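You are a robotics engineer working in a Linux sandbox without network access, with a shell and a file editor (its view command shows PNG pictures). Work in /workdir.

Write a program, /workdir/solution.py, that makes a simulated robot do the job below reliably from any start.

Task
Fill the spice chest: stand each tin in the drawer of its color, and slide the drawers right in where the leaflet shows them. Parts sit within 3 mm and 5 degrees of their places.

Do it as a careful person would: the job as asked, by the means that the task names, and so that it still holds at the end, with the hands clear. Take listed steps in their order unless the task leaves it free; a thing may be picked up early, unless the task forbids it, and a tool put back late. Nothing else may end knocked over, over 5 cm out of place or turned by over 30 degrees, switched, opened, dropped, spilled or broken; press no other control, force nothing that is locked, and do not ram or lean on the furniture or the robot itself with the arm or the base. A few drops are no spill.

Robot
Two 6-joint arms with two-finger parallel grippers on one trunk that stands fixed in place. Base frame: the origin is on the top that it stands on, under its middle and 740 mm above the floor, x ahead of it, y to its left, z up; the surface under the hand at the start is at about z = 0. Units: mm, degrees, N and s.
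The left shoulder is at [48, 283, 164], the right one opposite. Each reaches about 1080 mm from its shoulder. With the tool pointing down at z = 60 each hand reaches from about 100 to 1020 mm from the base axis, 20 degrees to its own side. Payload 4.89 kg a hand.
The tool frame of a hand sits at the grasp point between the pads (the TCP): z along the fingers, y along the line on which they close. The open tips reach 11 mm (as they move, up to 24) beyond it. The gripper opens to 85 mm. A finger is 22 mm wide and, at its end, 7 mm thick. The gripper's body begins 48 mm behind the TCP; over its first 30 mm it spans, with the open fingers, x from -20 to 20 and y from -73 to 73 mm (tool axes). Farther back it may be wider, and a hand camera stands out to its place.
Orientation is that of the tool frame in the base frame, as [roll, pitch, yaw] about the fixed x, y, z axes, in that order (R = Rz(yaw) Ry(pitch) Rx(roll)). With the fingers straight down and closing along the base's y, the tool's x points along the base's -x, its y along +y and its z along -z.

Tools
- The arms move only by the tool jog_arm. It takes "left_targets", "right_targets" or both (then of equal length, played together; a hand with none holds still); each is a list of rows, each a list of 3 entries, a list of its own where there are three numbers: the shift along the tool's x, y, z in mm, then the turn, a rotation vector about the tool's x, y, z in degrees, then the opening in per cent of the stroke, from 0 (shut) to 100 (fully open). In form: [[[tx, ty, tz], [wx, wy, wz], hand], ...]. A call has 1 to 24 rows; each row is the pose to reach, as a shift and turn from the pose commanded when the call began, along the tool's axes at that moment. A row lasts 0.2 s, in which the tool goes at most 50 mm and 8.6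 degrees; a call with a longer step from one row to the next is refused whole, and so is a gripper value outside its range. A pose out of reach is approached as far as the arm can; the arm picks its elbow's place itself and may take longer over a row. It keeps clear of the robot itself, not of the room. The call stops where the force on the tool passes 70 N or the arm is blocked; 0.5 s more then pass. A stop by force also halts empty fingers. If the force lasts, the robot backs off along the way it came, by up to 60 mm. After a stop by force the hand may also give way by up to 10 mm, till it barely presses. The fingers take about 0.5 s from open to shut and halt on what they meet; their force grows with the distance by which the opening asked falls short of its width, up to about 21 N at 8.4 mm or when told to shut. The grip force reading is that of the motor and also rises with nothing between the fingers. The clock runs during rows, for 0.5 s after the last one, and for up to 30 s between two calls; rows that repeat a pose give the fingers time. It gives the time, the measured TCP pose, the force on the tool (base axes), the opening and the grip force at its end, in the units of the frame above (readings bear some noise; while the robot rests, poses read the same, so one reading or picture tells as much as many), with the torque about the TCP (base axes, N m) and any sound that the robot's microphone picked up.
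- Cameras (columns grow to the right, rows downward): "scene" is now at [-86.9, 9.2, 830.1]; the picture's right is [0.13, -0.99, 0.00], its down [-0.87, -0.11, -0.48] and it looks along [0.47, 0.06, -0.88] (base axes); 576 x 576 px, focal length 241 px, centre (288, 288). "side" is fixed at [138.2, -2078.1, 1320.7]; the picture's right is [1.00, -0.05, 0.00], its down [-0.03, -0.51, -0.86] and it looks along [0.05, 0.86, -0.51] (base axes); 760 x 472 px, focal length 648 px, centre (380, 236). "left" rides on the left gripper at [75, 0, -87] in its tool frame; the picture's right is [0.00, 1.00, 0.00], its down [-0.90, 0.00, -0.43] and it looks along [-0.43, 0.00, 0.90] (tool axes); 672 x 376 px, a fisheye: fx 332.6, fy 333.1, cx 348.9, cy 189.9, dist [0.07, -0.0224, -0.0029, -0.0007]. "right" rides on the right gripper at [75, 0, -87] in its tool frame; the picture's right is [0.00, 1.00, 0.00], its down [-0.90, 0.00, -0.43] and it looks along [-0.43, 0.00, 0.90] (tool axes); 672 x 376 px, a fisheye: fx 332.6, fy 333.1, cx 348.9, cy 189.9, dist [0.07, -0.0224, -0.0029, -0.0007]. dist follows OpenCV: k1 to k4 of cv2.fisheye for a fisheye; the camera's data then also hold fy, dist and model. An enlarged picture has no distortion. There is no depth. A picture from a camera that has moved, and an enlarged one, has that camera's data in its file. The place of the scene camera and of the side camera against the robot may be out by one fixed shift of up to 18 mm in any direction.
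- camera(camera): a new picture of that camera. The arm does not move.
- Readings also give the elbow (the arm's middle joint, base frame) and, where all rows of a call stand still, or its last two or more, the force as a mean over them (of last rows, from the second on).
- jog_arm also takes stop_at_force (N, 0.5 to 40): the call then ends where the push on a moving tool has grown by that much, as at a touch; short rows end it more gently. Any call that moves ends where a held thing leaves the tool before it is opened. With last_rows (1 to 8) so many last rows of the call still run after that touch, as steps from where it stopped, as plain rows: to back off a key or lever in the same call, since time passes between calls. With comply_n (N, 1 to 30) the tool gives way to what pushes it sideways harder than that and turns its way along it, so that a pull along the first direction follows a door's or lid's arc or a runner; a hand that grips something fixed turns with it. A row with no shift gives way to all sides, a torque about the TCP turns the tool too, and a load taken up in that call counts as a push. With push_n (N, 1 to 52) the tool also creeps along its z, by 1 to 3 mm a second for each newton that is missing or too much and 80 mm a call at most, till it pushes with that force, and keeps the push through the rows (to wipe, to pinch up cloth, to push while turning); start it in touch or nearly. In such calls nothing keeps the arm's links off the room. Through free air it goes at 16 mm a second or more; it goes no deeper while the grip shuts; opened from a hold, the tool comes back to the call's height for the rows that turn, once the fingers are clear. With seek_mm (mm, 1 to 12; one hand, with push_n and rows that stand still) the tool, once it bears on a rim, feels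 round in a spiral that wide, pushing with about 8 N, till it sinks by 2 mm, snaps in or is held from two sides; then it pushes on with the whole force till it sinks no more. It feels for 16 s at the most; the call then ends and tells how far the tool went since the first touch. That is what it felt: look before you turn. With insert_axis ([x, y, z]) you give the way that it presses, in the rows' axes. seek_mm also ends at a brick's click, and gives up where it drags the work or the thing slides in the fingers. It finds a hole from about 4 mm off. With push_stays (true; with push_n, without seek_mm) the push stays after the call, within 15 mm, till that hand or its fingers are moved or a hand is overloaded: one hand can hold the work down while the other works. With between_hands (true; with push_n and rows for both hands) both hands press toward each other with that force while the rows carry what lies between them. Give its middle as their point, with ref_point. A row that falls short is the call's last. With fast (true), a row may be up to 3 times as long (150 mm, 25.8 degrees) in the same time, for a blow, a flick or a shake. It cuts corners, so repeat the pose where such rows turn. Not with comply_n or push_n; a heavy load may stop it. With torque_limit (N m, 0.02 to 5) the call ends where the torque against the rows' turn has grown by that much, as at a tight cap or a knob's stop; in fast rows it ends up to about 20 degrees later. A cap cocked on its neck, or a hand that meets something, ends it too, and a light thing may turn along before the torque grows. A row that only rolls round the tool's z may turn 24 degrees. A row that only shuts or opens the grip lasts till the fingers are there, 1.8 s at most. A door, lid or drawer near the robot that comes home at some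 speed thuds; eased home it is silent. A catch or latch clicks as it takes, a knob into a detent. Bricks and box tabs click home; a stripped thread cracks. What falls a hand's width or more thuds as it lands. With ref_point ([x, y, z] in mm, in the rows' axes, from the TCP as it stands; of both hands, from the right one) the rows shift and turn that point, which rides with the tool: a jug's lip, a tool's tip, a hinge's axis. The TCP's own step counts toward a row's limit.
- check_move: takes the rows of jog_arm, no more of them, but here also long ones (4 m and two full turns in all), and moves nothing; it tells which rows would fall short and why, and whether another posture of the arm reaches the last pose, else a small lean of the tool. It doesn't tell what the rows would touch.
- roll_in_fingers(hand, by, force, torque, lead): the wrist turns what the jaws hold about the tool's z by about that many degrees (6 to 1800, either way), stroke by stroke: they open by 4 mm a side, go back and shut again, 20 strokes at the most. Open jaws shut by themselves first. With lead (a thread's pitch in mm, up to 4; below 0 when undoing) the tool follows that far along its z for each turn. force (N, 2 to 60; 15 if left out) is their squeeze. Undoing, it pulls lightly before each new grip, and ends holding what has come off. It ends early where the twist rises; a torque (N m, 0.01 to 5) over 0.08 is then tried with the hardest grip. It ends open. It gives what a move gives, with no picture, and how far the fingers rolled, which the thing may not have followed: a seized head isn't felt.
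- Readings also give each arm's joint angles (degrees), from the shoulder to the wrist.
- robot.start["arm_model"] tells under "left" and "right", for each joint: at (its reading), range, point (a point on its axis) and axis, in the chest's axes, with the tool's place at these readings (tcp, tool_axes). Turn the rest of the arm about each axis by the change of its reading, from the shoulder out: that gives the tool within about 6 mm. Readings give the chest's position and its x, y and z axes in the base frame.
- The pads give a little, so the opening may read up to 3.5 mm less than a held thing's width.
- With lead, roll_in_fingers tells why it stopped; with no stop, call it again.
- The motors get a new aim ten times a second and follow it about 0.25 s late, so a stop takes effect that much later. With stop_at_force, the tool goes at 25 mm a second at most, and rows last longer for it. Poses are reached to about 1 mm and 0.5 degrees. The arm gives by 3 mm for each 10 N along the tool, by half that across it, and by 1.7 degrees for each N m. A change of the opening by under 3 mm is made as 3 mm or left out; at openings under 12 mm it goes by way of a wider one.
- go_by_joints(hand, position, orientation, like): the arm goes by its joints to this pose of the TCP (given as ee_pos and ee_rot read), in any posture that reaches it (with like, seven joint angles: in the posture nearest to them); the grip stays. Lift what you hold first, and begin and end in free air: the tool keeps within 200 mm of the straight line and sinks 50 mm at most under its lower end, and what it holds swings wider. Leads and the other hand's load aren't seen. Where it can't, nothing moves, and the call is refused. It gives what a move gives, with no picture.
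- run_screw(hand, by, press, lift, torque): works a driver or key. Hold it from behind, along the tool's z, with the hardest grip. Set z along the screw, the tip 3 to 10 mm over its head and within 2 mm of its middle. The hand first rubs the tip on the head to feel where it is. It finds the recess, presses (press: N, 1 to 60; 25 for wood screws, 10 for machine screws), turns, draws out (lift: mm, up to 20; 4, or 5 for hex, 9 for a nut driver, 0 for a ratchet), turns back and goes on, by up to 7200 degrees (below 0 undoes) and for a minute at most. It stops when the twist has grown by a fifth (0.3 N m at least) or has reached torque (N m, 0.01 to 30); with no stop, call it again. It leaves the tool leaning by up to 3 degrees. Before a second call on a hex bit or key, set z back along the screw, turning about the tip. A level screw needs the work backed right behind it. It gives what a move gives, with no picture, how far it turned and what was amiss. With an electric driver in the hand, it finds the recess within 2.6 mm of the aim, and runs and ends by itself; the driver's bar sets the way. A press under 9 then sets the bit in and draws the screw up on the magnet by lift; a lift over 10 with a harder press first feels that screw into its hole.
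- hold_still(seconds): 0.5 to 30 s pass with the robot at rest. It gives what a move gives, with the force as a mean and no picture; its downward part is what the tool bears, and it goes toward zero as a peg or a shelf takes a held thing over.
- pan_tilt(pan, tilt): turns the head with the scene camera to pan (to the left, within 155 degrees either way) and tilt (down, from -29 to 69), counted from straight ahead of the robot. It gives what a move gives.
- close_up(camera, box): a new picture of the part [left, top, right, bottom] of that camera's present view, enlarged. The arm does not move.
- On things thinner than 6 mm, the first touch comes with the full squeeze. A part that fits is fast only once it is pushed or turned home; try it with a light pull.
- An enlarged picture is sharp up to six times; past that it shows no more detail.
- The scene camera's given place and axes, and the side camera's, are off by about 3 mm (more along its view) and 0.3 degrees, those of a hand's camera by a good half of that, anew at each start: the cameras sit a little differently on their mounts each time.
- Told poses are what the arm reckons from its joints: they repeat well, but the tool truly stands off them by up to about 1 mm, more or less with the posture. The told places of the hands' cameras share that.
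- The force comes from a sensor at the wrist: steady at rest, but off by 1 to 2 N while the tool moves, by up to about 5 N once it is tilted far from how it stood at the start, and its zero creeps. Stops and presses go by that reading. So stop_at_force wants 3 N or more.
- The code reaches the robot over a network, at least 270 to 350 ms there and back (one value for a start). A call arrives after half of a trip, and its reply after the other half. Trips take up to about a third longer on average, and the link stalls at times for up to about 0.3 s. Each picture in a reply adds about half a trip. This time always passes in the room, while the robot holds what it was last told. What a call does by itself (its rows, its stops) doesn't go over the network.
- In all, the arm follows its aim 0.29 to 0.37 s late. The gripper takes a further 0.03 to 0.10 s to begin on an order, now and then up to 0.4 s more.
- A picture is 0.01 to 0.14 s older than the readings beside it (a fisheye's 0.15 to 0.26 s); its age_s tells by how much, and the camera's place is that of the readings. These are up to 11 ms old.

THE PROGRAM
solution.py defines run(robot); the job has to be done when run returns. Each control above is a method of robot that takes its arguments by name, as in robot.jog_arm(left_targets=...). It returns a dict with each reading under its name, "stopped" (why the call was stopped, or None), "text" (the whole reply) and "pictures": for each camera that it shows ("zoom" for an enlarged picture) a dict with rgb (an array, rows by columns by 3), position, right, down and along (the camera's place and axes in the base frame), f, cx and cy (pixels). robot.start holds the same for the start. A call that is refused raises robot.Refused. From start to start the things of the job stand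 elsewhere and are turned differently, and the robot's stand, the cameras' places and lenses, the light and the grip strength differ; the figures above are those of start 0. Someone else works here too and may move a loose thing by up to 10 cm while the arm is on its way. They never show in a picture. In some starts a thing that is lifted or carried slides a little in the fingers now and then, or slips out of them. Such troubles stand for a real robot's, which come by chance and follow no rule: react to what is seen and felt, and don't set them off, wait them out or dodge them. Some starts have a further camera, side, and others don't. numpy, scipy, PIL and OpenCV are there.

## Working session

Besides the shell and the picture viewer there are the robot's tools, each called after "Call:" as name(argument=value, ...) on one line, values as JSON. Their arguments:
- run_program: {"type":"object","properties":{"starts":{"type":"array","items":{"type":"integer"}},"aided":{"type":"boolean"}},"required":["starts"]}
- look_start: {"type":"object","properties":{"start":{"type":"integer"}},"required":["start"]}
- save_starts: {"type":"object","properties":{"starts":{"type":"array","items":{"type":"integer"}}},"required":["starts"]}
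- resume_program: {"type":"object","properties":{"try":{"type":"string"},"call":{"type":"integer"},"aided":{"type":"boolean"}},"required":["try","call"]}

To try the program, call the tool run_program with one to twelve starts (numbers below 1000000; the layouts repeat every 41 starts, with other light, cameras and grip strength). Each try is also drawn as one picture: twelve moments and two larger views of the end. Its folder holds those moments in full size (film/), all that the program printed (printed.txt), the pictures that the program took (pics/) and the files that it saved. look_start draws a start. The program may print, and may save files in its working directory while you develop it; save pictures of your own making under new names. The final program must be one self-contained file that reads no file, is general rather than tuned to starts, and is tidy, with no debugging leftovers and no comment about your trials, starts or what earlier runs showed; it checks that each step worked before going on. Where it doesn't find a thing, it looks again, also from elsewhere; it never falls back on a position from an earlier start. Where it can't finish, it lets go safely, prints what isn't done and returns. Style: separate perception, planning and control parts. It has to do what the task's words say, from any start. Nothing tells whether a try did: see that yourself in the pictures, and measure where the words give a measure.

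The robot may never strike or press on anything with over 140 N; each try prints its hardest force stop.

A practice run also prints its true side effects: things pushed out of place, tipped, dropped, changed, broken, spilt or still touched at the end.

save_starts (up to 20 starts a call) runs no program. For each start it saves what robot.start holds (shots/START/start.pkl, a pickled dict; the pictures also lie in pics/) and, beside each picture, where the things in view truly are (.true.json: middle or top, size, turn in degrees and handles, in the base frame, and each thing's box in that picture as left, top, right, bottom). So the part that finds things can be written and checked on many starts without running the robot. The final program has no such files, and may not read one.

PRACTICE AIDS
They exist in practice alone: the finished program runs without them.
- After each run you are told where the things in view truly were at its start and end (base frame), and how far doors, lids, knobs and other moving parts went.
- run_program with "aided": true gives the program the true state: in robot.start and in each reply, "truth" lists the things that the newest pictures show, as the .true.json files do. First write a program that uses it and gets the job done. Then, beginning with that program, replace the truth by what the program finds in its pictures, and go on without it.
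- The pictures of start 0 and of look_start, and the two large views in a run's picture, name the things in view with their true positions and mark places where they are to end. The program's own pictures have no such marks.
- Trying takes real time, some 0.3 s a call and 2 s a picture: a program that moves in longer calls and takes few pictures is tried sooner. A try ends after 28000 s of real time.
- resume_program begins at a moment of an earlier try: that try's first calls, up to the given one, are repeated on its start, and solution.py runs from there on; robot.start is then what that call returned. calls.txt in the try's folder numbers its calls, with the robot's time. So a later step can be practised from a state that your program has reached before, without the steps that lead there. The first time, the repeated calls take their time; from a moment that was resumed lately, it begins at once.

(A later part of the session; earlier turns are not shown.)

```bash
cd /workdir && cat src/30_views.py
```

```text
# ======================================================================================
# Perception: pictures, and fitting a shape to them
# ======================================================================================

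def ramp(values, none, full):
    return np.clip((values - none) / (full - none), 0, 1)


@dataclass
class Camera:
    """A hand's camera: its told place on the tool, how far it truly sits from that place (in
    its own axes), and the board's colour as it sees it."""

    mount: np.ndarray
    offset: np.ndarray = field(default_factory=lambda: np.zeros(3))
    board_tone: np.ndarray = None


def told_pose(picture):
    axes = np.array([picture["right"], picture["down"], picture["along"]], float).T
    return frame(Rotation.from_matrix(axes).as_matrix(), picture["position"])


class View:
    """An enlarged picture with the place that it was taken from."""

    def __init__(self, picture, camera, robot_balls):
        self.camera, self.told = camera, told_pose(picture)
        self.rot, self.tool = self.told[:3, :3], self.told @ inverse(camera.mount)
        self.focal = float(picture["f"])
        self.centre = np.array([picture["cx"], picture["cy"]], float) - 0.5
        self.light = cv2.GaussianBlur(picture["rgb"].astype(np.float32), (0, 0), 0.9) + 10
        self.tone = np.log(self.light)
        self.open = self._open_pixels(robot_balls)
        self._likeness = {}

    @property
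    def eye(self):
        return self.told[:3, 3] + self.rot @ self.camera.offset

    def likeness(self, colour):
        """How much each pixel has this colour, from 0 to 1.

        Colours are judged against the board's, which takes out the light and the camera's cast.
        """
        if not self._likeness:
            tone = cv2.GaussianBlur(self.tone, (0, 0), 0.8) - self.camera.board_tone
            red, green, blue = tone.transpose(2, 0, 1)
            warm = 0.62 * (red - green) - 0.78 * (blue - green)
            pink = 0.78 * (red - green) + 0.62 * (blue - green)
            pale = ramp(np.abs(pink), 0.08, 0.04) * ramp(green, -1.3, -0.9)
            self._likeness = {
                "red": ramp(pink, 0.18, 0.34),
                "yellow": ramp(warm, 0.1, 0.4) * ramp(pink, -0.02, -0.12),
                "blue": ramp(warm, -0.4, -0.58),
                "green": ramp(green - red, 0.1, 0.3) * ramp(pink, -0.08, -0.2) * ramp(warm, -0.55, -0.45),
                "cream": ramp(warm, -0.03, -0.13) * ramp(warm, -0.38, -0.3) * pale,
                "wood": ramp(warm, 0.08, 0.22) * ramp(pink, 0, 0.04) * ramp(pink, 0.26, 0.18),
                "board": ramp(np.abs(warm), 0.16, 0.1) * pale}
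        return self._likeness[colour]

    def _open_pixels(self, balls):
        """1 where the robot itself is not in the picture."""
        mask = np.ones(self.tone.shape[:2], np.uint8)
        way = balls[:, :3] - self.eye
        distance = np.linalg.norm(way, axis=1)
        seen = (way @ self.rot[:, 2] > 0.3 * distance) & (distance > 1.5 * balls[:, 3])
        a = unit(np.cross(way[seen], self.rot[:, 1]))
        b = unit(np.cross(way[seen], a))
        angles = np.arange(12)[:, None, None] * np.pi / 6
        rims = balls[seen, :3] + 1.15 * balls[seen, 3:] * (np.cos(angles) * a + np.sin(angles) * b)
        for rim in self.project(rims).transpose(1, 0, 2):
            cv2.fillConvexPoly(mask, np.clip(rim, -5000, 5000).astype(np.int32), 0)
        mask[:3], mask[-3:], mask[:, :3], mask[:, -3:] = 0, 0, 0, 0
        return mask.astype(np.float32)

    def unmasked(self):
        """The same view, taking the robot as part of the picture."""
        view = copy.copy(self)
        view.open = np.pad(np.ones(np.subtract(self.open.shape, 6), np.float32), 3)
        return view

    def project(self, points):
        local = (points - self.eye) @ self.rot
        return local[..., :2] * (self.focal / np.maximum(local[..., 2:], 1.0)) + self.centre

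    def rays(self, pixels):
        flat = (np.asarray(pixels, float) - self.centre) / self.focal
        return np.concatenate([flat, np.ones(flat.shape[:-1] + (1,))], -1) @ self.rot.T

    def pixel_size(self, point):
        return max((point - self.eye) @ self.rot[:, 2], 1.0) / self.focal

    def may_show(self, centre, size):
        half = np.array(self.open.shape[::-1]) / 2
        return np.all(np.abs(self.project(centre) - half) < half + 0.8 * size / self.pixel_size(centre))

    @staticmethod
    def read(image, pixels):
        """Image values at any array of pixel places; 0 outside."""
        count = pixels.size // 2
        places = np.zeros((count // 1024 + 1, 1024, 2), np.float32)
        places.reshape(-1, 2)[:count] = pixels.reshape(-1, 2)
        values = cv2.remap(image, places, None, cv2.INTER_LINEAR)
        return values.reshape(-1, *image.shape[2:])[:count].reshape(pixels.shape[:-1] + image.shape[2:])

    def at(self, image, points):
        return self.read(image, self.project(points))


def edges_facing(shape, eye):
    """The edge points that the shape turns to an eye, all in the shape's own frame.

    Gives their places, the directions across and along each edge as seen from the eye, and
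    which of them lie on the outline.
    """
    sight = unit(eye - shape.spine)
    faces_a, faces_b = dot(shape.normal_a, sight) > 0, dot(shape.normal_b, sight) > 0
    across = np.cross(shape.tangent, sight)
    index = np.flatnonzero(np.where(shape.outer, faces_a | faces_b, faces_a & faces_b)
                           & (dot(across, across) > 0.07))
    corner = shape.normal_a + shape.normal_b
    clear = shape.spine + (shape.radius[:, None] + 0.15) * corner
    index = index[~shape.boxes.sight(eye, clear[index])[0]]
    corner, clear, across = corner[index], clear[index], unit(across[index])
    across *= np.where(dot(across, corner) < 0, -1, 1)[:, None]
    outline = (faces_a ^ faces_b)[index]
    points = shape.spine[index] + shape.radius[index, None] * np.where(outline[:, None], across, unit(corner))
    outline[outline] = ~shape.boxes.sight(eye, (clear + across)[outline])[1]
    return points, across, shape.tangent[index], outline


def visible_edges(shape, pose, view, screens):
    """Those edge points that the view shows past the robot and the `screens`, in the base frame."""
    points, across, along, outline = edges_facing(shape, apply(inverse(pose), view.eye))
    points, rot = apply(pose, points), pose[:3, :3].T
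    keep = view.at(view.open, points) > 0.99
    keep[keep] = ~screens.sight(view.eye, points[keep] + 4 * unit(view.eye - points[keep]))[0]
    return points[keep], across[keep] @ rot, along[keep] @ rot, outline[keep]


def edge_offsets(view, points, across, along, reach, likeness=None):
    """Looks across each edge point, within `reach`, for where the picture has that edge.

    Gives the offsets and how clear the edges are, from 0 to 1. With `likeness`, only edges
    count at which the thing's colour ends.
    """
    pixel = view.pixel_size(points.mean(0))
    reach = max(reach, 2.5 * pixel)
    step = max(0.6 * pixel, reach / 12)
    count, side = int(np.ceil(reach / step)), max(2, round(2.0 / step))
    offsets = np.arange(-count - side, count + side + 1) * step
    middle = view.project(points)
    pixels = (middle[:, None, None]
              + offsets[:, None, None] * (view.project(points + across) - middle)[:, None, None]
              + np.array([-1.0, 0, 1])[:, None] * (view.project(points + along) - middle)[:, None, None])
    light = view.read(view.light, pixels).mean(2)
    light /= light.mean(1, keepdims=True) + 1
    inner = slice(side, -side)
    change = np.linalg.norm(np.roll(light, -1, 1) - np.roll(light, 1, 1), axis=2)[:, inner]
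    free = view.read(view.open, pixels[:, :, 1]) > 0.99
    change *= (np.roll(free, 2, 1) & np.roll(free, -2, 1))[:, inner]
    response = np.sqrt(change)
    if likeness is not None:
        total = np.cumsum(view.read(likeness, pixels).mean(2), 1)
        drop = (2 * total[:, inner] - total[:, :-2 * side] - total[:, 2 * side:]) / side
        response *= np.clip(drop, 0, 1)
    response *= np.exp(-0.5 * (offsets[inner] / reach) ** 2)
    rows = np.arange(len(points))
    best = response.argmax(1)
    inside = (best > 0) & (best < 2 * count)
    best = np.clip(best, 1, 2 * count - 1)
    before, peak, after = (change[rows, best + k] for k in (-1, 0, 1))
    fine = np.clip(0.5 * (before - after) / np.minimum(before - 2 * peak + after, -1e-6), -1, 1)
    return (best - count + fine) * step, inside * np.clip(response[rows, best] / 0.4, 0, 1) ** 2


@dataclass
class Company:
    """What else is about: boxes that may hide a thing, and those of them that share its colour."""

    screens: Boxes = NOTHING
    kin: Boxes = NOTHING

    def before(self, centre, size, view):
        """The screens that may come between the camera and a ball round the thing."""
        line = np.linspace(centre, view.eye, 14)
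        return self.screens.where(self.screens.distances(line).min(0) < size + 20)

    def other_colour(self, view, points, across):
        """Which outline points have another colour beyond them."""
        return ~self.kin.sight(view.eye, points + 3 * across)[1]


FREE = (60, 60, 60, 40, 40, 40)
NO_TURN = (60, 60, 60, 0.002, 0.002, 0.002)
ON_ITS_BASE = (60, 60, 0.002, 0.002, 0.002, 40)
BETWEEN_PADS = (0.6, 0.6, 0.3, 0.15, 0.15, 0.8)
ROUGH = (6, 6, 4, 3)


def fit(shape, pose, views, company, colour=None, rough=(), fine=(2.2, 1.6, 1.2, 1.0),
        freedom=FREE, axes=np.eye(3)):
    """Moves the shape until its edges lie on those in the views.

    The `rough` rounds use the outline of the colour alone, the `fine` ones all edges; each
    number is a round's reach. `freedom` tells how far the pose may be off: along the `axes`
    in mm, then about them in degrees.
    """
    centre = apply(pose, shape.middle)
    views = [view for view in views if view.may_show(centre, shape.size)]
    screens = [company.before(centre, shape.size, view) for view in views]
    springs = np.kron(np.eye(2), axes) / (np.array(freedom) * (1, 1, 1, *[np.pi / 180] * 3))
    stiffness = springs @ springs.T
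    moved = np.zeros(6)
    for reach, by_colour in [(r, True) for r in rough] + [(r, False) for r in fine]:
        centre, rows = apply(pose, shape.middle), []
        for view, screen in zip(views, screens):
            points, across, along, outline = visible_edges(shape, pose, view, screen)
            if by_colour:
                outline &= company.other_colour(view, points, across)
                points, across, along = points[outline], across[outline], along[outline]
            if len(points) < 8:
                continue
            offsets, clear = edge_offsets(view, points, across, along, reach,
                                          view.likeness(colour) if by_colour else None)
            doubt = 0.3 + 0.003 * np.linalg.norm(centre - view.eye) + 0.3 * view.pixel_size(centre)
            rows.append(np.column_stack([across, np.cross(points - centre, across), offsets,
                                         clear / doubt ** 2]))
        if not rows:
            continue
        rows = np.concatenate(rows)
        slope, offsets, step = rows[:, :6], rows[:, 6], np.zeros(6)
        for softness in (1.0, 0.5, 0.3, 0.3):
            weight = rows[:, 7] / (1 + ((offsets - slope @ step) / (softness * reach)) ** 2)
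            normal = (slope.T * weight) @ slope
            damping = 1e-3 * np.diag(np.diag(normal))
            step = np.linalg.solve(normal + stiffness + damping,
                                   slope.T @ (weight * offsets) - stiffness @ moved)
        moved += step
        rot = turn(np.degrees(step[3:]))
        pose = frame(rot, centre + step[:3] - rot @ centre) @ pose
    return pose


def best_shift(shape, pose, views, company, shifts):
    """The pose after that one of the shifts which lays the most of its edges on those in the views."""
    centre, votes = apply(pose, shape.middle), np.zeros(len(shifts))
    for view in [view for view in views if view.may_show(centre, shape.size)]:
        points, across, *_ = visible_edges(shape, pose, view, company.before(centre, shape.size, view))
        points, across = points[::2] + shifts[:, None], across[::2] * max(0.6, view.pixel_size(centre))
        change = view.at(view.tone, points + across) - view.at(view.tone, points - across)
        votes += (np.minimum(np.linalg.norm(change, axis=2), 0.4) * view.at(view.open, points)).sum(1)
    return shifted(pose, shifts[votes.argmax()])


def agreement(shape, pose, views, company, colour):
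    """How well the views bear out the pose, from 0 to 1, and how much of the thing they show.

    The second figure is about 1 where the best view shows the whole outline.
    """
    centre, total, weights = apply(pose, shape.middle), 0.0, []
    for view in [view for view in views if view.may_show(centre, shape.size)]:
        screens = company.before(centre, shape.size, view)
        points, across, along, outline = visible_edges(shape, pose, view, screens)
        if outline.sum() < 8:
            continue
        pixel = view.pixel_size(centre)
        offsets, clear = edge_offsets(view, points, across, along, 1.5)
        slack = 0.25 + 0.5 * pixel + shape.size / 200
        on_edge = np.mean(np.sqrt(clear) * np.exp(-0.5 * (offsets / slack) ** 2))
        points, across, likeness = points[outline], across[outline], view.likeness(colour)
        inside, outside = (view.at(likeness, points + s * (1.2 + 1.5 * pixel) * across) for s in (-1, 1))
        stands_out = np.mean(inside - 0.7 * outside * company.other_colour(view, points, across))
        weights.append(outline.sum() * shape.spacing / shape.girth)
        total += weights[-1] * (0.72 * on_edge + 0.28 * stands_out)
    return (total / sum(weights), max(weights)) if weights else (0.0, 0.0)


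def lid_vote(pose, views, company):
    """Above 0 if a tin's lettering, on its lid and high on its ends, is where the pose has it."""
    lid = lattice(np.arange(-18, 19), np.arange(-11, 12), [TIN_HEIGHT])
    band = lattice([TIN_LENGTH / 2], np.arange(-13, 14), np.arange(24, 33))
    faces = [(Z, lid, None), (-Z, None, lid * (1, 1, 0))]
    faces += [(s * X, band * (s, 1, 1), band * (s, 1, -1) + TIN_HEIGHT * Z) for s in (-1, 1)]

    def ink(view, points):
        if points is None:
            return 0.08
        points = apply(pose, points)
        points = points[(view.at(view.open, points) > 0.99) & ~company.screens.sight(view.eye, points)[0]]
        tones = view.at(view.tone, points).mean(1)
        return np.percentile(np.abs(tones - np.median(tones)), 92) if len(points) > 150 else np.nan

    vote = 0.0
    for view, (normal, lettered, blank) in itertools.product(views, faces):
        facing = unit(apply(inverse(pose), view.eye) - TIN.middle) @ normal
        if facing > 0.3:
            vote += facing * np.nan_to_num(np.clip((ink(view, lettered) - ink(view, blank)) / 0.06, -1, 1))
    return vote


def find_eye_offset(views):
    """Where the camera truly sits, in its own axes, from how it sees the open fingers."""
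    shifts, offsets = lattice(*[np.arange(-5.6, 5.7, 0.7)] * 2, np.arange(-9, 9.1, 1.5)), []
    for view in map(View.unmasked, views):
        pads = best_shift(PADS, view.tool, [view], Company(), shifts @ view.rot.T)
        pads = fit(PADS, pads, [view], Company(), fine=(1, 0.7, 0.7), freedom=NO_TURN)
        offsets.append((view.tool - pads)[:3, 3] @ view.rot)
    return views[0].camera.offset + np.median(offsets, 0)


def find_board_tone(views):
    """The board's colour: that of the brighter half of the top in front of the robot."""
    points = lattice(np.arange(180, 460, 8), np.arange(-400, 500, 8), [BOARD_THICKNESS])
    tones = np.concatenate([view.at(view.tone, points)[view.at(view.open, points) > 0.99] for view in views])
    return np.median(tones[tones[:, 1] > np.percentile(tones[:, 1], 55)], 0)


def find_board(views):
    """The board's pose: the rectangle of its size that holds the most of its colour."""
    cell, best = 5.0, (-np.inf, None)
    grid = lattice(np.arange(0, 750, cell), np.arange(-700, 800, cell), [BOARD_THICKNESS])
    for yaw in range(-12, 13, 3):
        points = grid @ turn(yaw * Z).T
        seen = np.array([view.at(view.open, points) for view in views])
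        votes = np.array([2 * view.at(view.likeness("board"), points) - 1 for view in views])
        votes = ((votes * seen).sum(0) / np.maximum(seen.sum(0), 1)).reshape(150, -1)
        size = tuple(int(side / cell) + 1 for side in (BOARD.high - BOARD.low)[1::-1])
        sums = cv2.boxFilter(votes + 0.3, -1, size, borderType=cv2.BORDER_CONSTANT).ravel()
        if sums.max() > best[0]:
            best = (sums.max(), frame(turn(yaw * Z), points[sums.argmax()] * (1, 1, 0)))
    return fit(BOARD, best[1], views, Company(), "board", rough=(20, 20, 10, 5, 3), fine=(),
               freedom=ON_ITS_BASE)
```

```bash
cd /workdir && cat src/35_finding.py
```

```text
# ======================================================================================
# Perception: finding things
# ======================================================================================

# Levels of agreement between a pose and the pictures.
STILL_THERE, FOUND, SURE = 0.5, 0.58, 0.74


def spun(ups, step, span=360):
    """Rotations that bring each of a thing's own directions upward, at every heading."""
    return [turn(yaw * Z) @ least_turn(unit(np.asarray(up, float)), Z)
            for up in ups for yaw in np.arange(0, span, step)]


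def leaning(count):
    """Upward directions of a thing that stands, or leans over an edge."""
    return [Z] + [turn(a * Z) @ turn(19 * X) @ Z for a in np.arange(count) * 360 / count]


def all_round(count):
    """Directions spread evenly over the sphere."""
    z, angle = np.linspace(-1, 1, 2 * count + 1)[1::2], np.arange(count) * np.pi * (3 - 5 ** 0.5)
    return np.column_stack([np.sqrt(1 - z * z) * np.cos(angle), np.sqrt(1 - z * z) * np.sin(angle), z])


# For each shape the turns that it is likely to have, then all that it can have.
TURNS = {TIN: (spun(leaning(6) + [X, Y], 15, 180), spun([u for u in all_round(70) if u[2] > 0], 15, 180)),
         DRAWER: (spun(leaning(6), 15), spun(all_round(50), 18)),
         FULL_DRAWER: (spun(leaning(6), 15), spun(all_round(50), 18)),
         CHEST: ([turn(yaw * Z) for yaw in range(-15, 16, 5)], spun([Z], 6))}


def silhouette(view, boxes):
    mask = np.zeros(view.open.shape, np.uint8)
    for centre, axes, half in zip(boxes.centre, boxes.axes, boxes.half):
        corners = centre + (half * lattice(*[(-1, 1)] * 3)) @ axes.T
        if ((corners - view.eye) @ view.rot[:, 2]).min() > 5:
            outline = cv2.convexHull(np.clip(view.project(corners), -5000, 5000).astype(np.int32))
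            cv2.fillConvexPoly(mask, outline, 1)
    return mask > 0


@dataclass
class Patch:
    """A patch of one colour in a view: about where it is, its radius and its area."""

    view: View
    spot: np.ndarray
    radius: float
    area: float

    def rank(self):
        """Low for a large patch that is seen from straight above."""
        return -self.area * unit(self.view.eye - self.spot)[2] ** 3

    def repeats(self, other):
        return self.view is other.view and np.linalg.norm(self.spot - other.spot) < 15


def patches(view, colour, explained, ground, lift=25.0):
    """Patches of the colour outside the `explained` boxes, placed `lift` above the `ground`."""
    mask = (view.likeness(colour) * view.open > 0.5) & ~silhouette(view, explained)
    mask = cv2.morphologyEx(mask.astype(np.uint8), cv2.MORPH_CLOSE, np.ones((3, 3)))
    mask = cv2.morphologyEx(mask, cv2.MORPH_OPEN, np.ones((5, 5)))
    found = []
    for left, top, width, height, count in cv2.connectedComponentsWithStats(mask)[2][1:]:
        if count < 150:
            continue
        ray = unit(view.rays((left + width / 2, top + height / 2)))
        line = view.eye + np.arange(60, 900, 2)[:, None] * ray
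        landed = (ground.distance(line) < lift) | (line[:, 2] < lift)
        if landed.any():
            spot = line[landed.argmax()]
            pixel = view.pixel_size(spot)
            found.append(Patch(view, spot, max(width, height) * pixel / 2, count * pixel ** 2))
    return found


def evidence(view, colour, scale, margin):
    """Reduced maps of a view: edges in six directions, then the colour and its absence."""
    def reduced(image):
        return cv2.resize(image, None, fx=scale, fy=scale, interpolation=cv2.INTER_AREA)

    tone, seen, likeness = reduced(view.tone), reduced(view.open), reduced(view.likeness(colour))
    down, right = np.gradient(tone, axis=(0, 1))
    slopes = [np.linalg.norm(np.cos(a) * right + np.sin(a) * down, axis=2) for a in np.arange(6) * np.pi / 6]
    maps = [cv2.dilate(ramp(slopes[k] - slopes[k - 3], 0, 0.1).astype(np.float32), np.ones((2, 2)))
            for k in range(6)] + [likeness, 1 - likeness]
    unseen = [0.35] * 6 + [0.6, 0.85]
    return np.array([np.pad(cv2.GaussianBlur(image * seen + fill * (1 - seen), (0, 0), 0.6), margin,
                            constant_values=fill) for image, fill in zip(maps, unseen)], np.float32)


@functools.cache
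def template(shape, direction):
    points, across, _, outline = edges_facing(shape, shape.middle + 300 * unit(np.array(direction)))
    return points[::2] - shape.middle, across[::2], outline[::2]


def guesses(shape, colour, patch, turns):
    """Slides the shape, in each of the turns, over a patch; gives the best distinct poses."""
    view, cell = patch.view, shape.size / 24
    scale = min(view.pixel_size(patch.spot) / cell, 1.0)
    play = int(np.clip(abs(patch.radius - 0.7 * shape.size) / cell + 6, 6, 24))
    margin = 60 + play
    windows = sliding_window_view(evidence(view, colour, scale, margin), (2 * play + 1,) * 2, axis=(1, 2))
    ranked = []
    for rot in turns:
        points, across, outline = template(shape, tuple(np.round(7 * unit(view.eye - patch.spot) @ rot)))
        pose = frame(rot, patch.spot - rot @ shape.middle)
        points = patch.spot + points @ rot.T
        middle = view.project(points)
        normal = unit(view.project(points + across @ rot.T) - middle)
        middle = (middle + 0.5) * scale - 0.5
        direction = np.round(np.arctan2(normal[:, 1], normal[:, 0]) * 6 / np.pi).astype(int) % 6
        score = 0
        for layer, places in ((direction, middle), (6, (middle - 1.5 * normal)[outline]),
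                              (7, (middle + 1.5 * normal)[outline])):
            column, row = np.clip(np.round(places).astype(int) + margin - play, 0,
                                  np.subtract(windows.shape[2:0:-1], 1)).T
            score = score + windows[layer, row, column].mean(0)
        row, column = np.unravel_index(score.argmax(), score.shape)
        shift = view.rot[:, :2] @ (column - play, row - play) * view.pixel_size(patch.spot) / scale
        ranked.append((score.max(), shifted(pose, shift)))
    best = []
    for score, pose in sorted(ranked, key=lambda entry: -entry[0]):
        if len(best) < 6 and not any(close(pose, other, 20, 25) for _, other in best):
            best.append((score, pose))
    return best


def identify(shapes, colour, patch, views, company, possible=lambda shape, pose: True):
    """Which of the shapes the patch is, and how it lies: (agreement, shape, pose)."""
    best = (0.0, None, None)
    for stage in range(2):
        tried = [(score, shape, pose) for shape in shapes
                 for score, pose in guesses(shape, colour, patch, TURNS[shape][stage])]
        tried.sort(key=lambda entry: -entry[0])
        for score, shape, pose in tried[:10]:
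            if score < tried[0][0] - (0.12 if best[0] > SURE else 0.3):
                break
            wide = shape.size / 10
            pose = fit(shape, pose, [patch.view], company, colour, rough=(wide, wide), fine=(),
                       freedom=(8, 8, 3, 10, 10, 20))
            pose = fit(shape, pose, views, company, colour, rough=ROUGH)
            quality, shown = agreement(shape, pose, views, company, colour)
            if shown > 0.6 and quality > best[0] and possible(shape, pose):
                best = (quality, shape, pose)
        if best[0] > SURE or best[0] < 0.25:
            break
    return best


@dataclass(eq=False)
class Thing:
    """`pose` is where it was last seen; it is `lost` while it is not known to be there."""

    name: str
    colour: str
    shape: Shape
    pose: np.ndarray = None
    lost: bool = True

    @property
    def middle(self):
        return apply(self.pose, self.shape.middle)


class Scene:
    """What is known of the things, kept up to date from pictures."""

    def __init__(self):
        self.board, self.chest = Thing("board", "board", BOARD), Thing("chest", "wood", CHEST)
        self.tins = {colour: Thing(f"{colour} tin", colour, TIN) for colour in LEAFLET}
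        self.drawers = {colour: Thing(f"{colour} drawer", colour, DRAWER) for colour in LEAFLET}
        self.parts = [*self.drawers.values(), *self.tins.values()]
        self.things = [self.board, self.chest, *self.parts]
        self.held = None
        self.room_origin = None

    # ----- how things stand to each other

    def bay(self, colour):
        """The pose of the drawer of this colour when it is right in."""
        return slid(self.chest.pose, BAYS[LEAFLET[colour]])

    def loaded(self, colour):
        tin, drawer = self.tins[colour], self.drawers[colour]
        if tin.pose is None or drawer.pose is None or tin is self.held:
            return False
        off = inverse(drawer.pose @ TIN_SEAT) @ tin.pose
        return bool(np.all(np.abs(off[:3, 3]) < (9, 6, 6)) and tilt(off) < 9 and abs(off[0, 0]) > 0.97)

    def way_left(self, colour):
        """How far the drawer has still to slide, or None if it does not lie in the mouth of its bay."""
        drawer = self.drawers[colour]
        if drawer.pose is None or drawer is self.held or self.chest.pose is None:
            return None
        off = inverse(self.bay(colour)) @ drawer.pose
        rear = apply(off, TRAY_LENGTH * X)
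        inside = 3 < rear[0] < TRAY_LENGTH + 5 and np.all(np.abs(rear[1:]) < 5) and off[0, 0] > 0.98
        return -off[0, 3] if inside and off[2, 2] > 0.98 else None

    def riders(self, thing):
        """The things that move along with this one."""
        if thing is self.chest:
            return [rider for colour, drawer in self.drawers.items() if self.way_left(colour) is not None
                    for rider in (drawer, *self.riders(drawer))]
        return [self.tins[thing.colour]] if thing.shape is DRAWER and self.loaded(thing.colour) else []

    def carried(self):
        """The tins that stand in drawers and the drawers that lie in bays."""
        return [rider for thing in self.things for rider in self.riders(thing)]

    def moving(self, thing, pose):
        """The poses of a thing and its riders if it goes to `pose`, or away (None)."""
        riders = self.riders(thing)
        step = None if pose is None or not riders else pose @ inverse(thing.pose)
        return {thing: pose, **{rider: None if step is None else step @ rider.pose for rider in riders}}

    def put(self, thing, pose):
        for each, new in self.moving(thing, pose).items():
            each.pose = new
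        thing.lost = False

    def hulls(self, changes=()):
        poses = {thing: thing.pose for thing in self.things} | dict(changes)
        return Boxes.joined(thing.shape.hull.at(pose) for thing, pose in poses.items() if pose is not None)

    def company(self, colour, but):
        others = [thing for thing in self.things if not thing.lost and thing not in but]
        return Company(Boxes.joined(thing.shape.boxes.at(thing.pose) for thing in others),
                       Boxes.joined(thing.shape.hull.at(thing.pose) for thing in others
                                    if thing.colour == colour))

    def on_the_top(self, point):
        """Whether a point is where the parts can be: before the leaflet and short of the next job."""
        if self.room_origin is None:
            return 100 < point[0] < 650 and abs(point[1]) < 500
        x, y = (point - self.room_origin)[:2]
        return point[0] > 20 and x < 190 and -570 < y < 640 and point[2] < 150

    # ----- following things in pictures

    def update(self, views, focus=()):
        """Checks the things that the views show and looks for those that are lost.

        The things in `focus` are measured anew; the others only if they are seen to have moved.
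        """
        if self.board.lost:
            self._find_board(views)
        if self.chest.lost or self._follow(self.chest, views, self.chest in focus) < 0.4:
            self._find_chest(views)
        if self.room_origin is None:
            return
        doubtful = {}
        for part in sorted(self.parts, key=lambda part: part is not self.held):
            if not part.lost and (part in focus or part is not self.held):
                quality = self._follow(part, views, part in focus)
                if quality < (STILL_THERE if part in self.carried() else SURE) and part is not self.held:
                    doubtful[part] = quality
        for part in doubtful:
            part.lost = True
        for colour in LEAFLET:
            self._find_parts(colour, views, doubtful)
        for part, quality in doubtful.items():
            part.lost &= quality < STILL_THERE
        for colour in filter(self.loaded, LEAFLET):
            self._seat(self.tins[colour], self.drawers[colour])

    @staticmethod
    def _seat(tin, drawer):
        """Stands a tin that is in its drawer squarely on the floor of the tray."""
        off = inverse(drawer.pose @ TIN_SEAT) @ tin.pose
        tin.pose = drawer.pose @ TIN_SEAT @ frame(turn(180 * (off[0, 0] < 0) * Z),
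                                                  np.clip(off[:3, 3], -TIN_PLAY, TIN_PLAY))

    def _find_board(self, views):
        pose = find_board(views)
        if agreement(BOARD, pose, views, Company(), "board")[0] > 0.35:
            self.put(self.board, pose)

    def _find_chest(self, views):
        self.chest.lost, company = True, self.company("wood", but=[self.chest])
        found = [patch for view in views for patch in patches(view, "wood", NOTHING, NOTHING, lift=90)
                 if self.on_the_top(patch.spot) and 12000 < patch.area < 90000]
        for patch in sorted(found, key=Patch.rank)[:3]:
            quality, _, pose = identify([CHEST], "wood", patch, views, Company())
            if quality < 0.4:
                continue
            pose = frame(turn(heading(pose) * Z), (*pose[:2, 3], BOARD_THICKNESS))
            pose = best_shift(CHEST, pose, views, company, lattice(*[np.arange(-20, 21)] * 2, [0]))
            pose = fit(CHEST, pose, views, company, freedom=ON_ITS_BASE)
            if agreement(CHEST, pose, views, company, "wood")[0] > STILL_THERE:
                self.put(self.chest, pose)
                if self.room_origin is None:
                    self.room_origin = pose[:3, 3] * (1, 1, 0)
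                return

    def _follow(self, thing, views, in_focus):
        """Fits a thing near where it was and tells how well that went; 1 if it is not in view.

        The less likely a change is, the better it has to explain the pictures.
        """
        shape, company = thing.shape, self.company(thing.colour, but=[thing])
        if agreement(shape, thing.pose, views, company, thing.colour)[1] < (0.2 if in_focus else 0.75):
            return 1.0
        best, chosen = (-np.inf, 0.0), None
        for index, (handicap, pose) in enumerate(self._candidates(thing, views, company, in_focus)):
            quality = agreement(shape, pose, views, company, thing.colour)[0]
            if quality - handicap > best[0]:
                best, chosen = (quality - handicap, quality), pose if in_focus or index else thing.pose
            if best[1] > (0.86 if in_focus else SURE):
                break
        if best[1] > STILL_THERE:
            self.put(thing, chosen)
        return best[1]

    def _candidates(self, thing, views, company, in_focus):
        """Fitted poses with their handicaps: unmoved, slid and turned a little, then freely fitted."""
        shape, held, carried = thing.shape, thing is self.held, thing in self.carried()
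        if held:
            axes, freedom, angles = views[0].tool[:3, [2, 0, 1]], BETWEEN_PADS, (0, 6, -6, 13, -13, 21, -21)
        elif carried or thing is self.chest:
            axes, freedom, angles = thing.pose[:3, :3], ON_ITS_BASE, (0,)
        else:
            flat = np.abs(thing.pose[2, :3]).max() > 1 - 1e-6
            axes, freedom, angles = np.eye(3), FREE if in_focus and not flat else ON_ITS_BASE, (0, 7, -7, 15, -15)

        def snug(start):
            pose = fit(shape, start, views, company, freedom=freedom, axes=axes)
            return self._settled(thing, pose, views) if freedom is FREE else pose

        yield 0.0, snug(thing.pose)
        for angle in angles:
            start = frame(turn(angle * axes[:, 2]), thing.middle) @ frame(pos=-thing.middle) @ thing.pose
            for reach in (3, 12):
                shifts = lattice(*[np.arange(-reach, reach + 1)] * 2, [0]) @ axes.T
                yield 0.02 + (reach + abs(angle)) / 400, snug(best_shift(shape, start, views, company, shifts))
        if not (held or carried or thing is self.chest):
            pose = self._settled(thing, fit(shape, thing.pose, views, company, thing.colour, ROUGH), views)
            if self._rests(shape, pose, views, but=[thing, *self.riders(thing)]):
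                yield 0.08, pose

    def _rests(self, shape, pose, views, but):
        """Whether a thing at this pose neither floats nor cuts into another."""
        others = [thing for thing in self.things if not thing.lost and thing not in but]
        skin, boxes = apply(pose, shape.skin), shape.boxes.at(pose)
        gaps = [skin[:, 2].min()]
        for other in others:
            gaps += [other.shape.boxes.at(other.pose).distance(skin).min(),
                     boxes.distance(apply(other.pose, other.shape.skin)).min()]
        distance = min(np.linalg.norm(view.eye - skin.mean(0)) for view in views)
        return abs(min(gaps)) < 0.025 * distance and self.on_the_top(skin.mean(0))

    def _settled(self, thing, pose, views):
        """If the thing seems to lie flat on something, the best pose in which it does."""
        rot, middle = pose[:3, :3], apply(pose, thing.shape.middle)
        up = rot[:, np.abs(rot[2]).argmax()]
        up = up * np.sign(up[2])
        if up[2] < np.cos(np.radians(10)):
            return pose
        level = frame(pos=middle) @ frame(least_turn(up, Z)) @ frame(pos=-middle) @ pose
        foot = apply(level, thing.shape.corners)[:, 2].min()
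        company = self.company(thing.colour, but=[thing, *self.riders(thing)])
        probes = middle * (1, 1, 0) + lattice((-8, 8), (-8, 8), foot + np.arange(9, -10, -0.1))
        solid = probes[(company.screens.distance(probes) <= 0) | (probes[:, 2] <= 0), 2]
        if not len(solid) or solid.max() > foot + 8.9:
            return pose
        sight = min((view.eye - middle for view in views), key=np.linalg.norm)
        company = self.company(thing.colour, but=[thing])
        level = fit(thing.shape, shifted(level, (solid.max() + 0.05 - foot) * sight / sight[2]), views,
                    company, fine=(3, 2.2, 1.6, 1.2, 1.0), freedom=ON_ITS_BASE)
        free, flat = (agreement(thing.shape, p, views, company, thing.colour)[0] for p in (pose, level))
        return level if flat > free - 0.1 else pose

    def _find_parts(self, colour, views, doubtful):
        """Accounts for the patches of a colour that no known thing explains."""
        tin, drawer, tried = self.tins[colour], self.drawers[colour], []
        ground = self.hulls({part: None for part in self.parts})
        for _ in range(6):
            known = [part for part in self.parts if not part.lost and colour in (part.colour, "cream")]
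            explained = Boxes.joined(part.shape.hull.at(part.pose).grown(6) for part in known)
            wanted = [part for part in (tin, drawer) if part.lost]
            fresh = [patch for view in views for patch in patches(view, colour, explained, ground)
                     if self.on_the_top(patch.spot) and patch.area > (500 if wanted else 1400)
                     and not any(patch.repeats(other) for other in tried)]
            if not fresh:
                return
            tried.append(min(fresh, key=Patch.rank))
            candidates = [part for part in wanted or (tin, drawer) if part is not self.held]
            if candidates:
                self._account_for(tried[-1], views, candidates, doubtful)

    def _account_for(self, patch, views, candidates, doubtful):
        """Puts one of the candidates where the patch is, if that beats what is known of it."""
        colour = candidates[0].colour
        tin, drawer = self.tins[colour], self.drawers[colour]
        shapes = [part.shape for part in candidates]
        if drawer in candidates and tin is not self.held:
            shapes.append(FULL_DRAWER)
        company = self.company(colour, but=candidates)
        quality, shape, pose = identify(
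            shapes, colour, patch, views, company,
            lambda shape, pose: self._rests(shape, pose, views, but=candidates + [tin] * (shape is FULL_DRAWER)))
        part = tin if shape is TIN else drawer
        if quality < (max(FOUND, doubtful.get(part, 0) + 0.08) if part.lost else SURE):
            return
        if shape is TIN and lid_vote(pose, views, company) < 0:
            pose = pose @ frame(turn(180 * X), TIN_HEIGHT * Z)
        if shape is DRAWER and self.loaded(colour):
            tin.lost, tin.pose = True, None
        part.pose, part.lost = pose, False
        if shape is FULL_DRAWER:
            self.put(tin, pose @ TIN_SEAT)
        self.put(part, self._settled(part, pose, views))
```

```bash
cd /workdir && cat src/40_routes.py src/60_control.py dev/hook.py
```

```text
# ======================================================================================
# Planning: free room and routes
# ======================================================================================

ROOM_MARGIN = 12.0
TRANSIT_MARGIN = 9.0


def surroundings(origin, left_wall=648.0):
    """Room that the arms keep out of, laid out from where the chest was found: the shelf overhead
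    with its brackets, the wall on the left, the leaflet behind and the next job on the right."""
    overhead = [(x, 900, -2000, 2000, z, 1500) for x, z in ((40, 675), (90, 633), (150, 590), (220, 500))]
    spans = overhead + [(-2000, 900, left_wall, 2000, 0, 1500), (196, 900, -2000, 2000, 0, 100),
                        (240, 900, -2000, 2000, 0, 280), (-300, 900, -2000, -590, 0, 72)]
    return Boxes.spanning(spans).at(frame(pos=origin))


def unseen_surroundings(left_arm):
    """The same at its tightest, for as long as the chest is not found. Where the left arm is, is free."""
    extent = (left_arm[:, 1] + left_arm[:, 3]).max()
    return surroundings((280, 0, 0), max(648.0, extent + ROOM_MARGIN + TRANSIT_MARGIN))


UNSEEN_WORK = Boxes.spanning([(90, 600, -330, 330, 0, 88), (270, 600, -330, 330, 0, 215)])


class FreeRoom:
    """Tells how much room one arm has among given boxes, with the other arm standing still."""

    def __init__(self, arm, things, furniture, other_arm):
        self.arm = arm
        self.boxes = Boxes.joined([things, furniture.grown(ROOM_MARGIN), MAST_FOOT.grown(6)])
        self.balls = np.concatenate([other_arm, MAST]) + (0, 0, 0, ROOM_MARGIN)

    def clearance(self, poses, opening, load=None):
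        """Least gap over the poses, or minus infinity if one is out of reach.

        `load` holds balls for what the hand carries, in the tool frame.
        """
        poses = np.reshape(poses, (-1, 4, 4))
        if not self.arm.reaches(poses).all():
            return -np.inf
        local = hand_balls(round(opening))
        if load is not None:
            local = np.concatenate([local, load])
        return min(self._least_gap(poses[i:i + 6], local) for i in range(0, len(poses), 6))

    def _least_gap(self, poses, local):
        hand = np.tile(local, (len(poses), 1, 1))
        hand[..., :3] = local[:, :3] @ poses[:, :3, :3].transpose(0, 2, 1) + poses[:, None, :3, 3]
        upper, fore, wrist = self.arm.links(poses)
        tip = np.concatenate([hand, wrist[:, -2:]], 1)
        own = np.concatenate([upper, fore[:, :-3], np.tile(self.arm.column, (len(poses), 1, 1))], 1)
        gaps = [self._between(tip, own) - ROOM_MARGIN, (hand[..., 2] - hand[..., 3]).min()]
        for group in (hand, upper, fore, wrist):
            balls = group.reshape(-1, 4)
            middle = balls[:, :3].mean(0)
            extent = (np.linalg.norm(balls[:, :3] - middle, axis=1) + balls[:, 3]).max() + 30
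            boxes = self.boxes.where(self.boxes.distances(middle[None])[0] < extent)
            others = self.balls[np.linalg.norm(self.balls[:, :3] - middle, axis=1)
                                - self.balls[:, 3] < extent]
            gaps.append((boxes.distance(balls[:, :3]) - balls[:, 3]).min())
            gaps.append(self._between(balls[None], others[None]))
        return min(min(gaps), 30.0)

    @staticmethod
    def _between(a, b):
        if not b.size:
            return np.inf
        p, q = a[..., :3], b[..., :3]
        squared = dot(p, p)[:, :, None] + dot(q, q)[:, None] - 2 * p @ q.transpose(0, 2, 1)
        return (np.sqrt(np.maximum(squared, 0)) - a[:, :, None, 3] - b[:, None, :, 3]).min()

    def along(self, path, opening, load=None):
        """Clearance along a path of straight legs, which must not wind the wrist past its end."""
        poses = np.concatenate([leg.sampled(10, 5) for leg in path])
        if np.abs(np.diff(self.arm.joints(poses), axis=0)).max() > 40:
            return -np.inf
        rough = self.clearance(poses[::5], opening, load)
        return rough if rough < 0 else self.clearance(poses, opening, load)

    def route(self, start, goal, opening, load=None):
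        """A short, low and free path between two poses, or None."""
        at_ends = min(self.clearance(pose, opening, load) for pose in (start, goal))
        if not self.arm.reaches(goal)[0] or self.clearance(goal, opening, load) < 0:
            return None
        joints = self.arm.joints([start, goal])
        spin = self.arm.side * (np.diff(joints[:, 5]) - np.diff(joints[:, 0]))[0]
        for corners in self._detours(start[:3, 3], goal[:3, 3]):
            path = Leg.through(start, goal, corners, spin)
            if self.along(path, opening, load) >= min(TRANSIT_MARGIN, at_ends - 1):
                return path
        return None

    def _detours(self, a, b):
        """Candidate corner lists from a to b, the cheapest first."""
        side, options = self.arm.side, []
        for level in (0, 130, 165, 200, 250, 310, 380):
            if 0 < level <= min(a[2], b[2]):
                continue
            over_a, over_b = np.maximum(a, (-1e9, -1e9, level)), np.maximum(b, (-1e9, -1e9, level))
            y, z = (over_a + over_b)[1:] / 2
            vias = [[], [(230, y, z)], [(200, a[1], over_a[2]), (200, b[1], over_b[2])],
                    [(230, 120 * side, min(z, 360))], [(330, y, min(z, 300))],
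                    [(150, 60 * side, 380)], [(120, 50 * side, 460)], [(300, 250 * side, min(z, 330))]]
            for via in vias:
                corners = np.array([a, over_a, *via, over_b, b], float)
                length = np.linalg.norm(np.diff(corners, axis=0), axis=1).sum()
                options.append((length + 1.5 * max(level, min(a[2], b[2])) + 25 * len(via), corners))
        return [corners for _, corners in sorted(options, key=lambda option: option[0])]


class Leg:
    """A straight move. The tool spins about the vertical by about `spin` and leans as needed."""

    def __init__(self, start, end, spin=0.0):
        self.start, self.end = start, end
        quaternion = Rotation.from_matrix(end[:3, :3] @ start[:3, :3].T).as_quat()
        twist = 2 * np.degrees(np.arctan2(quaternion[2], quaternion[3]))
        self.spin = twist + 360 * np.round((spin - twist) / 360)
        self.lean = turn_vector(turn(-self.spin * Z) @ end[:3, :3] @ start[:3, :3].T)
        self.length = np.linalg.norm(end[:3, 3] - start[:3, 3])
        self.angle = np.hypot(self.spin, np.linalg.norm(self.lean))

    def at(self, shares):
        shares = np.reshape(shares, (-1, 1))
        poses = np.tile(self.start, (len(shares), 1, 1))
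        poses[:, :3, :3] = turn(shares * self.spin * Z) @ turn(shares * self.lean) @ self.start[:3, :3]
        poses[:, :3, 3] += shares * (self.end[:3, 3] - self.start[:3, 3])
        return poses

    def sampled(self, step, angle_step):
        count = int(max(self.length / step, self.angle / angle_step)) + 2
        return self.at(np.linspace(0, 1, count))

    @classmethod
    def through(cls, start, goal, corners, spin):
        """Legs through the corners; the first and the last one, up and down, do not turn."""
        whole = cls(start, goal, spin)
        lengths = np.linalg.norm(np.diff(corners[1:-1], axis=0), axis=1) + 1e-6
        shares = np.concatenate([[0, 0], np.cumsum(lengths) / lengths.sum(), [1]])
        poses = whole.at(shares)
        poses[:, :3, 3] = corners
        legs = [cls(a, b, share * whole.spin) for a, b, share in zip(poses, poses[1:], np.diff(shares))]
        return [leg for leg in legs if leg.length > 0.5 or leg.angle > 0.5] or [whole]

    @classmethod
    def chain(cls, *poses):
        return [cls(a, b) for a, b in zip(poses, poses[1:])]


# ======================================================================================
# Control
# ======================================================================================

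class Trouble(Exception):
    """A step did not go as planned."""


class Driver:
    """Moves the arms, works the grippers and takes the pictures."""

    MAX_ROWS, TURN_STEP = 24, 7.6

    def __init__(self, robot):
        self.robot, self.reading = robot, robot.start
        self.asked = {hand: self.opening(hand) for hand in ARMS}

    def pose(self, hand):
        rot = Rotation.from_euler("xyz", self.reading[f"{hand}_ee_rot"], degrees=True).as_matrix()
        return frame(rot, self.reading[f"{hand}_ee_pos"])

    def opening(self, hand):
        return float(np.clip(self.reading[f"{hand}_gripper_width"], 0, FULL_OPENING))

    def force(self, hand):
        return np.array(self.reading[f"{hand}_ft_force"])

    def balls(self, hand):
        return ARMS[hand].balls(self.pose(hand), self.opening(hand))

    def _jog(self, hand, poses, **guards):
        """Plays up to 24 poses and tells why the call was stopped, if it was."""
        back, percent = inverse(self.pose(hand)), 100 * self.asked[hand] / FULL_OPENING
        rows = [[step[:3, 3].tolist(), turn_vector(step[:3, :3]).tolist(), float(percent)]
                for step in back @ np.asarray(poses)]
        try:
            self.reading = self.robot.jog_arm(**{f"{hand}_targets": rows}, **guards)
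        except self.robot.Refused as refusal:
            return f"the call was refused ({refusal})"
        return self.reading["stopped"]

    def _rows(self, leg, step):
        """Poses for the rows of one leg, easing in and out."""
        need = max(leg.length / step, leg.angle / self.TURN_STEP, 0.01)
        for count in itertools.count(1):
            from_end = np.minimum(np.arange(count), np.arange(count)[::-1])
            speed = np.minimum(1, 0.35 + 0.4 * from_end)
            if speed.sum() >= need:
                return list(leg.at(np.cumsum(speed) / speed.sum()))

    def follow(self, hand, path, step=44.0, **guards):
        """Goes along the legs with `step` mm a row; tells why it stopped short, if it did."""
        calls = [[]]
        for leg in path:
            rows = self._rows(leg, step)
            if calls[-1] and len(calls[-1]) + len(rows) > self.MAX_ROWS:
                calls.append([])
            for row in rows:
                if len(calls[-1]) == self.MAX_ROWS:
                    calls.append([])
                calls[-1].append(row)
        for rows in calls:
            stopped = self._jog(hand, rows, **guards)
            distance, angle = apart(self.pose(hand), rows[-1])
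            if stopped or distance > 6 or angle > 3:
                return stopped or "the arm fell short"
        return None

    def move(self, hand, goal, step=44.0, **guards):
        return self.follow(hand, [Leg(self.pose(hand), goal)], step, **guards)

    def set_opening(self, hand, opening):
        opening = float(np.clip(opening, 0, FULL_OPENING))
        if opening != self.asked[hand]:
            self.asked[hand] = opening
            self._jog(hand, [self.pose(hand)] * 2)

    def close_up(self, hand, box):
        return self.robot.close_up(camera=hand, box=[int(v) for v in box])["pictures"]["zoom"]



# ---- dev hook ----
import pickle as _pk, time as _tm, traceback as _tb
_L = open("log.txt", "w", buffering=1); _U = []; _st = {"n": 0, "truth": {}, "job": None, "calls": 0}
_NAMES = {"cinnamon tin": "red tin", "ginger tin": "yellow tin", "cloves tin": "blue tin", "nutmeg tin": "green tin",
          "allspice tin": "cream tin", "spice chest": "chest"}
def _log(*a): print(f"[{_st['calls']}|{_st['job'].driver.reading.get('time_s', 0):.0f}]", *a, file=_L)
def _r(v, k=1): return np.round(np.asarray(v, float), k).tolist()
_print = print
def print(*a, **k):
    _print(*a, **k)
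    if not k: _log("PRINT", *a)
def _wrap(cls, name):
    def deco(f):
        old = getattr(cls, name); setattr(cls, name, lambda self, *a, **k: f(old, self, *a, **k))
    return deco
@_wrap(Job, "__init__")
def _(old, self, robot): old(self, robot); _st["job"] = self
@_wrap(Driver, "close_up")
def _(old, self, hand, box):
    r = self.robot.close_up(camera=hand, box=[int(v) for v in box]); _st["calls"] += 1
    t = r.get("truth") or []
    if isinstance(t, dict): t = t.get("things", [])
    for x in t: _st["truth"][_NAMES.get(x["name"], x["name"].replace(" spice", ""))] = x
    return r["pictures"]["zoom"]
@_wrap(Driver, "_jog")
def _(old, self, hand, poses, **g):
    s = old(self, hand, poses, **g); _st["calls"] += 1
    p = self.pose(hand); e = (p - poses[-1])[:3, 3]
    _log("   jog", hand[0], len(poses), _r(p[:3, 3]), "err", _r(e), round(float(apart(p, poses[-1])[1]), 1), "op", self.reading[hand + "_gripper_width"],
         "F", _r(self.force(hand)), g or "", ("STOP " + str(s)[:90]) if s else "")
    return s
@_wrap(View, "__init__")
def _(old, self, picture, camera, balls):
    old(self, picture, camera, balls)
    self.rec = dict(k=_st["n"], pic={k: v for k, v in picture.items() if k != "rgb"}, balls=balls.astype(np.float32)); _st["n"] += 1
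def _state(sc): return {t.name: (t.pose, t.lost) for t in sc.things}
@_wrap(Scene, "update")
def _(old, self, views, focus=()):
    before, t0, c = _state(self), _tm.process_time(), views[0].camera
    rec = dict(views=[v.rec for v in views], cam=(c.mount, c.offset, c.board_tone), before=before, held=self.held and self.held.name,
               origin=self.room_origin, focus=[f.name for f in focus if f], truth=dict(_st["truth"]), call=_st["calls"])
    _st["q"] = {}
    old(self, views, focus)
    rec["after"] = _state(self); _U.append(rec); _pk.dump(_U, open("updates.pkl", "wb"))
    _log(f"LOOK #{len(_U) - 1} {_tm.process_time() - t0:.1f}s held={rec['held']}")
    for t in self.things[1:]:
        b = before[t.name]; x = _st["truth"].get(t.name); s = ""
        if t.pose is not None and x:
            dy = (heading(t.pose) - x["yaw"] - 90 + 90) % 180 - 90
            s = f"err {_r(t.middle - x['centre'])} yaw {dy:.1f} tilt {tilt(t.pose):.1f}/{x['tilt']}"
        moved = t.pose is not None and b[0] is not None and not close(t.pose, b[0], 0.01, 0.01)
        if t in focus or t.lost != b[1] or t.lost or (moved and not close(t.pose, b[0], 3, 3)):
            d = f"d {_r(t.middle - apply(b[0], t.shape.middle))} {apart(t.pose, b[0])[1]:.1f}" if moved else ""
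            _log("     ", t.name, "LOST" if t.lost else "", f"q{_st['q'].get(t.name, -1):.2f}", "" if t.pose is None else _r(t.middle, 0), d, s)
    _st["truth"] = {}
@_wrap(Scene, "_follow")
def _(old, self, part, *a, **k):
    q = old(self, part, *a, **k); _st["q"][part.name] = q; return q
@_wrap(Job, "make")
def _(old, self, m):
    if isinstance(m, Push): _log("MOVE push", m.thing.name, m.hand)
    else: _log("MOVE", m.thing.name, m.hand, "->", m.anchor.name if m.anchor else _r(m.goal[:3, 3], 0), f"w{m.grasp.width} c{m.grasp.cost} lean {lean(m.target @ m.grasp.tool):.0f}")
    return old(self, m)
```

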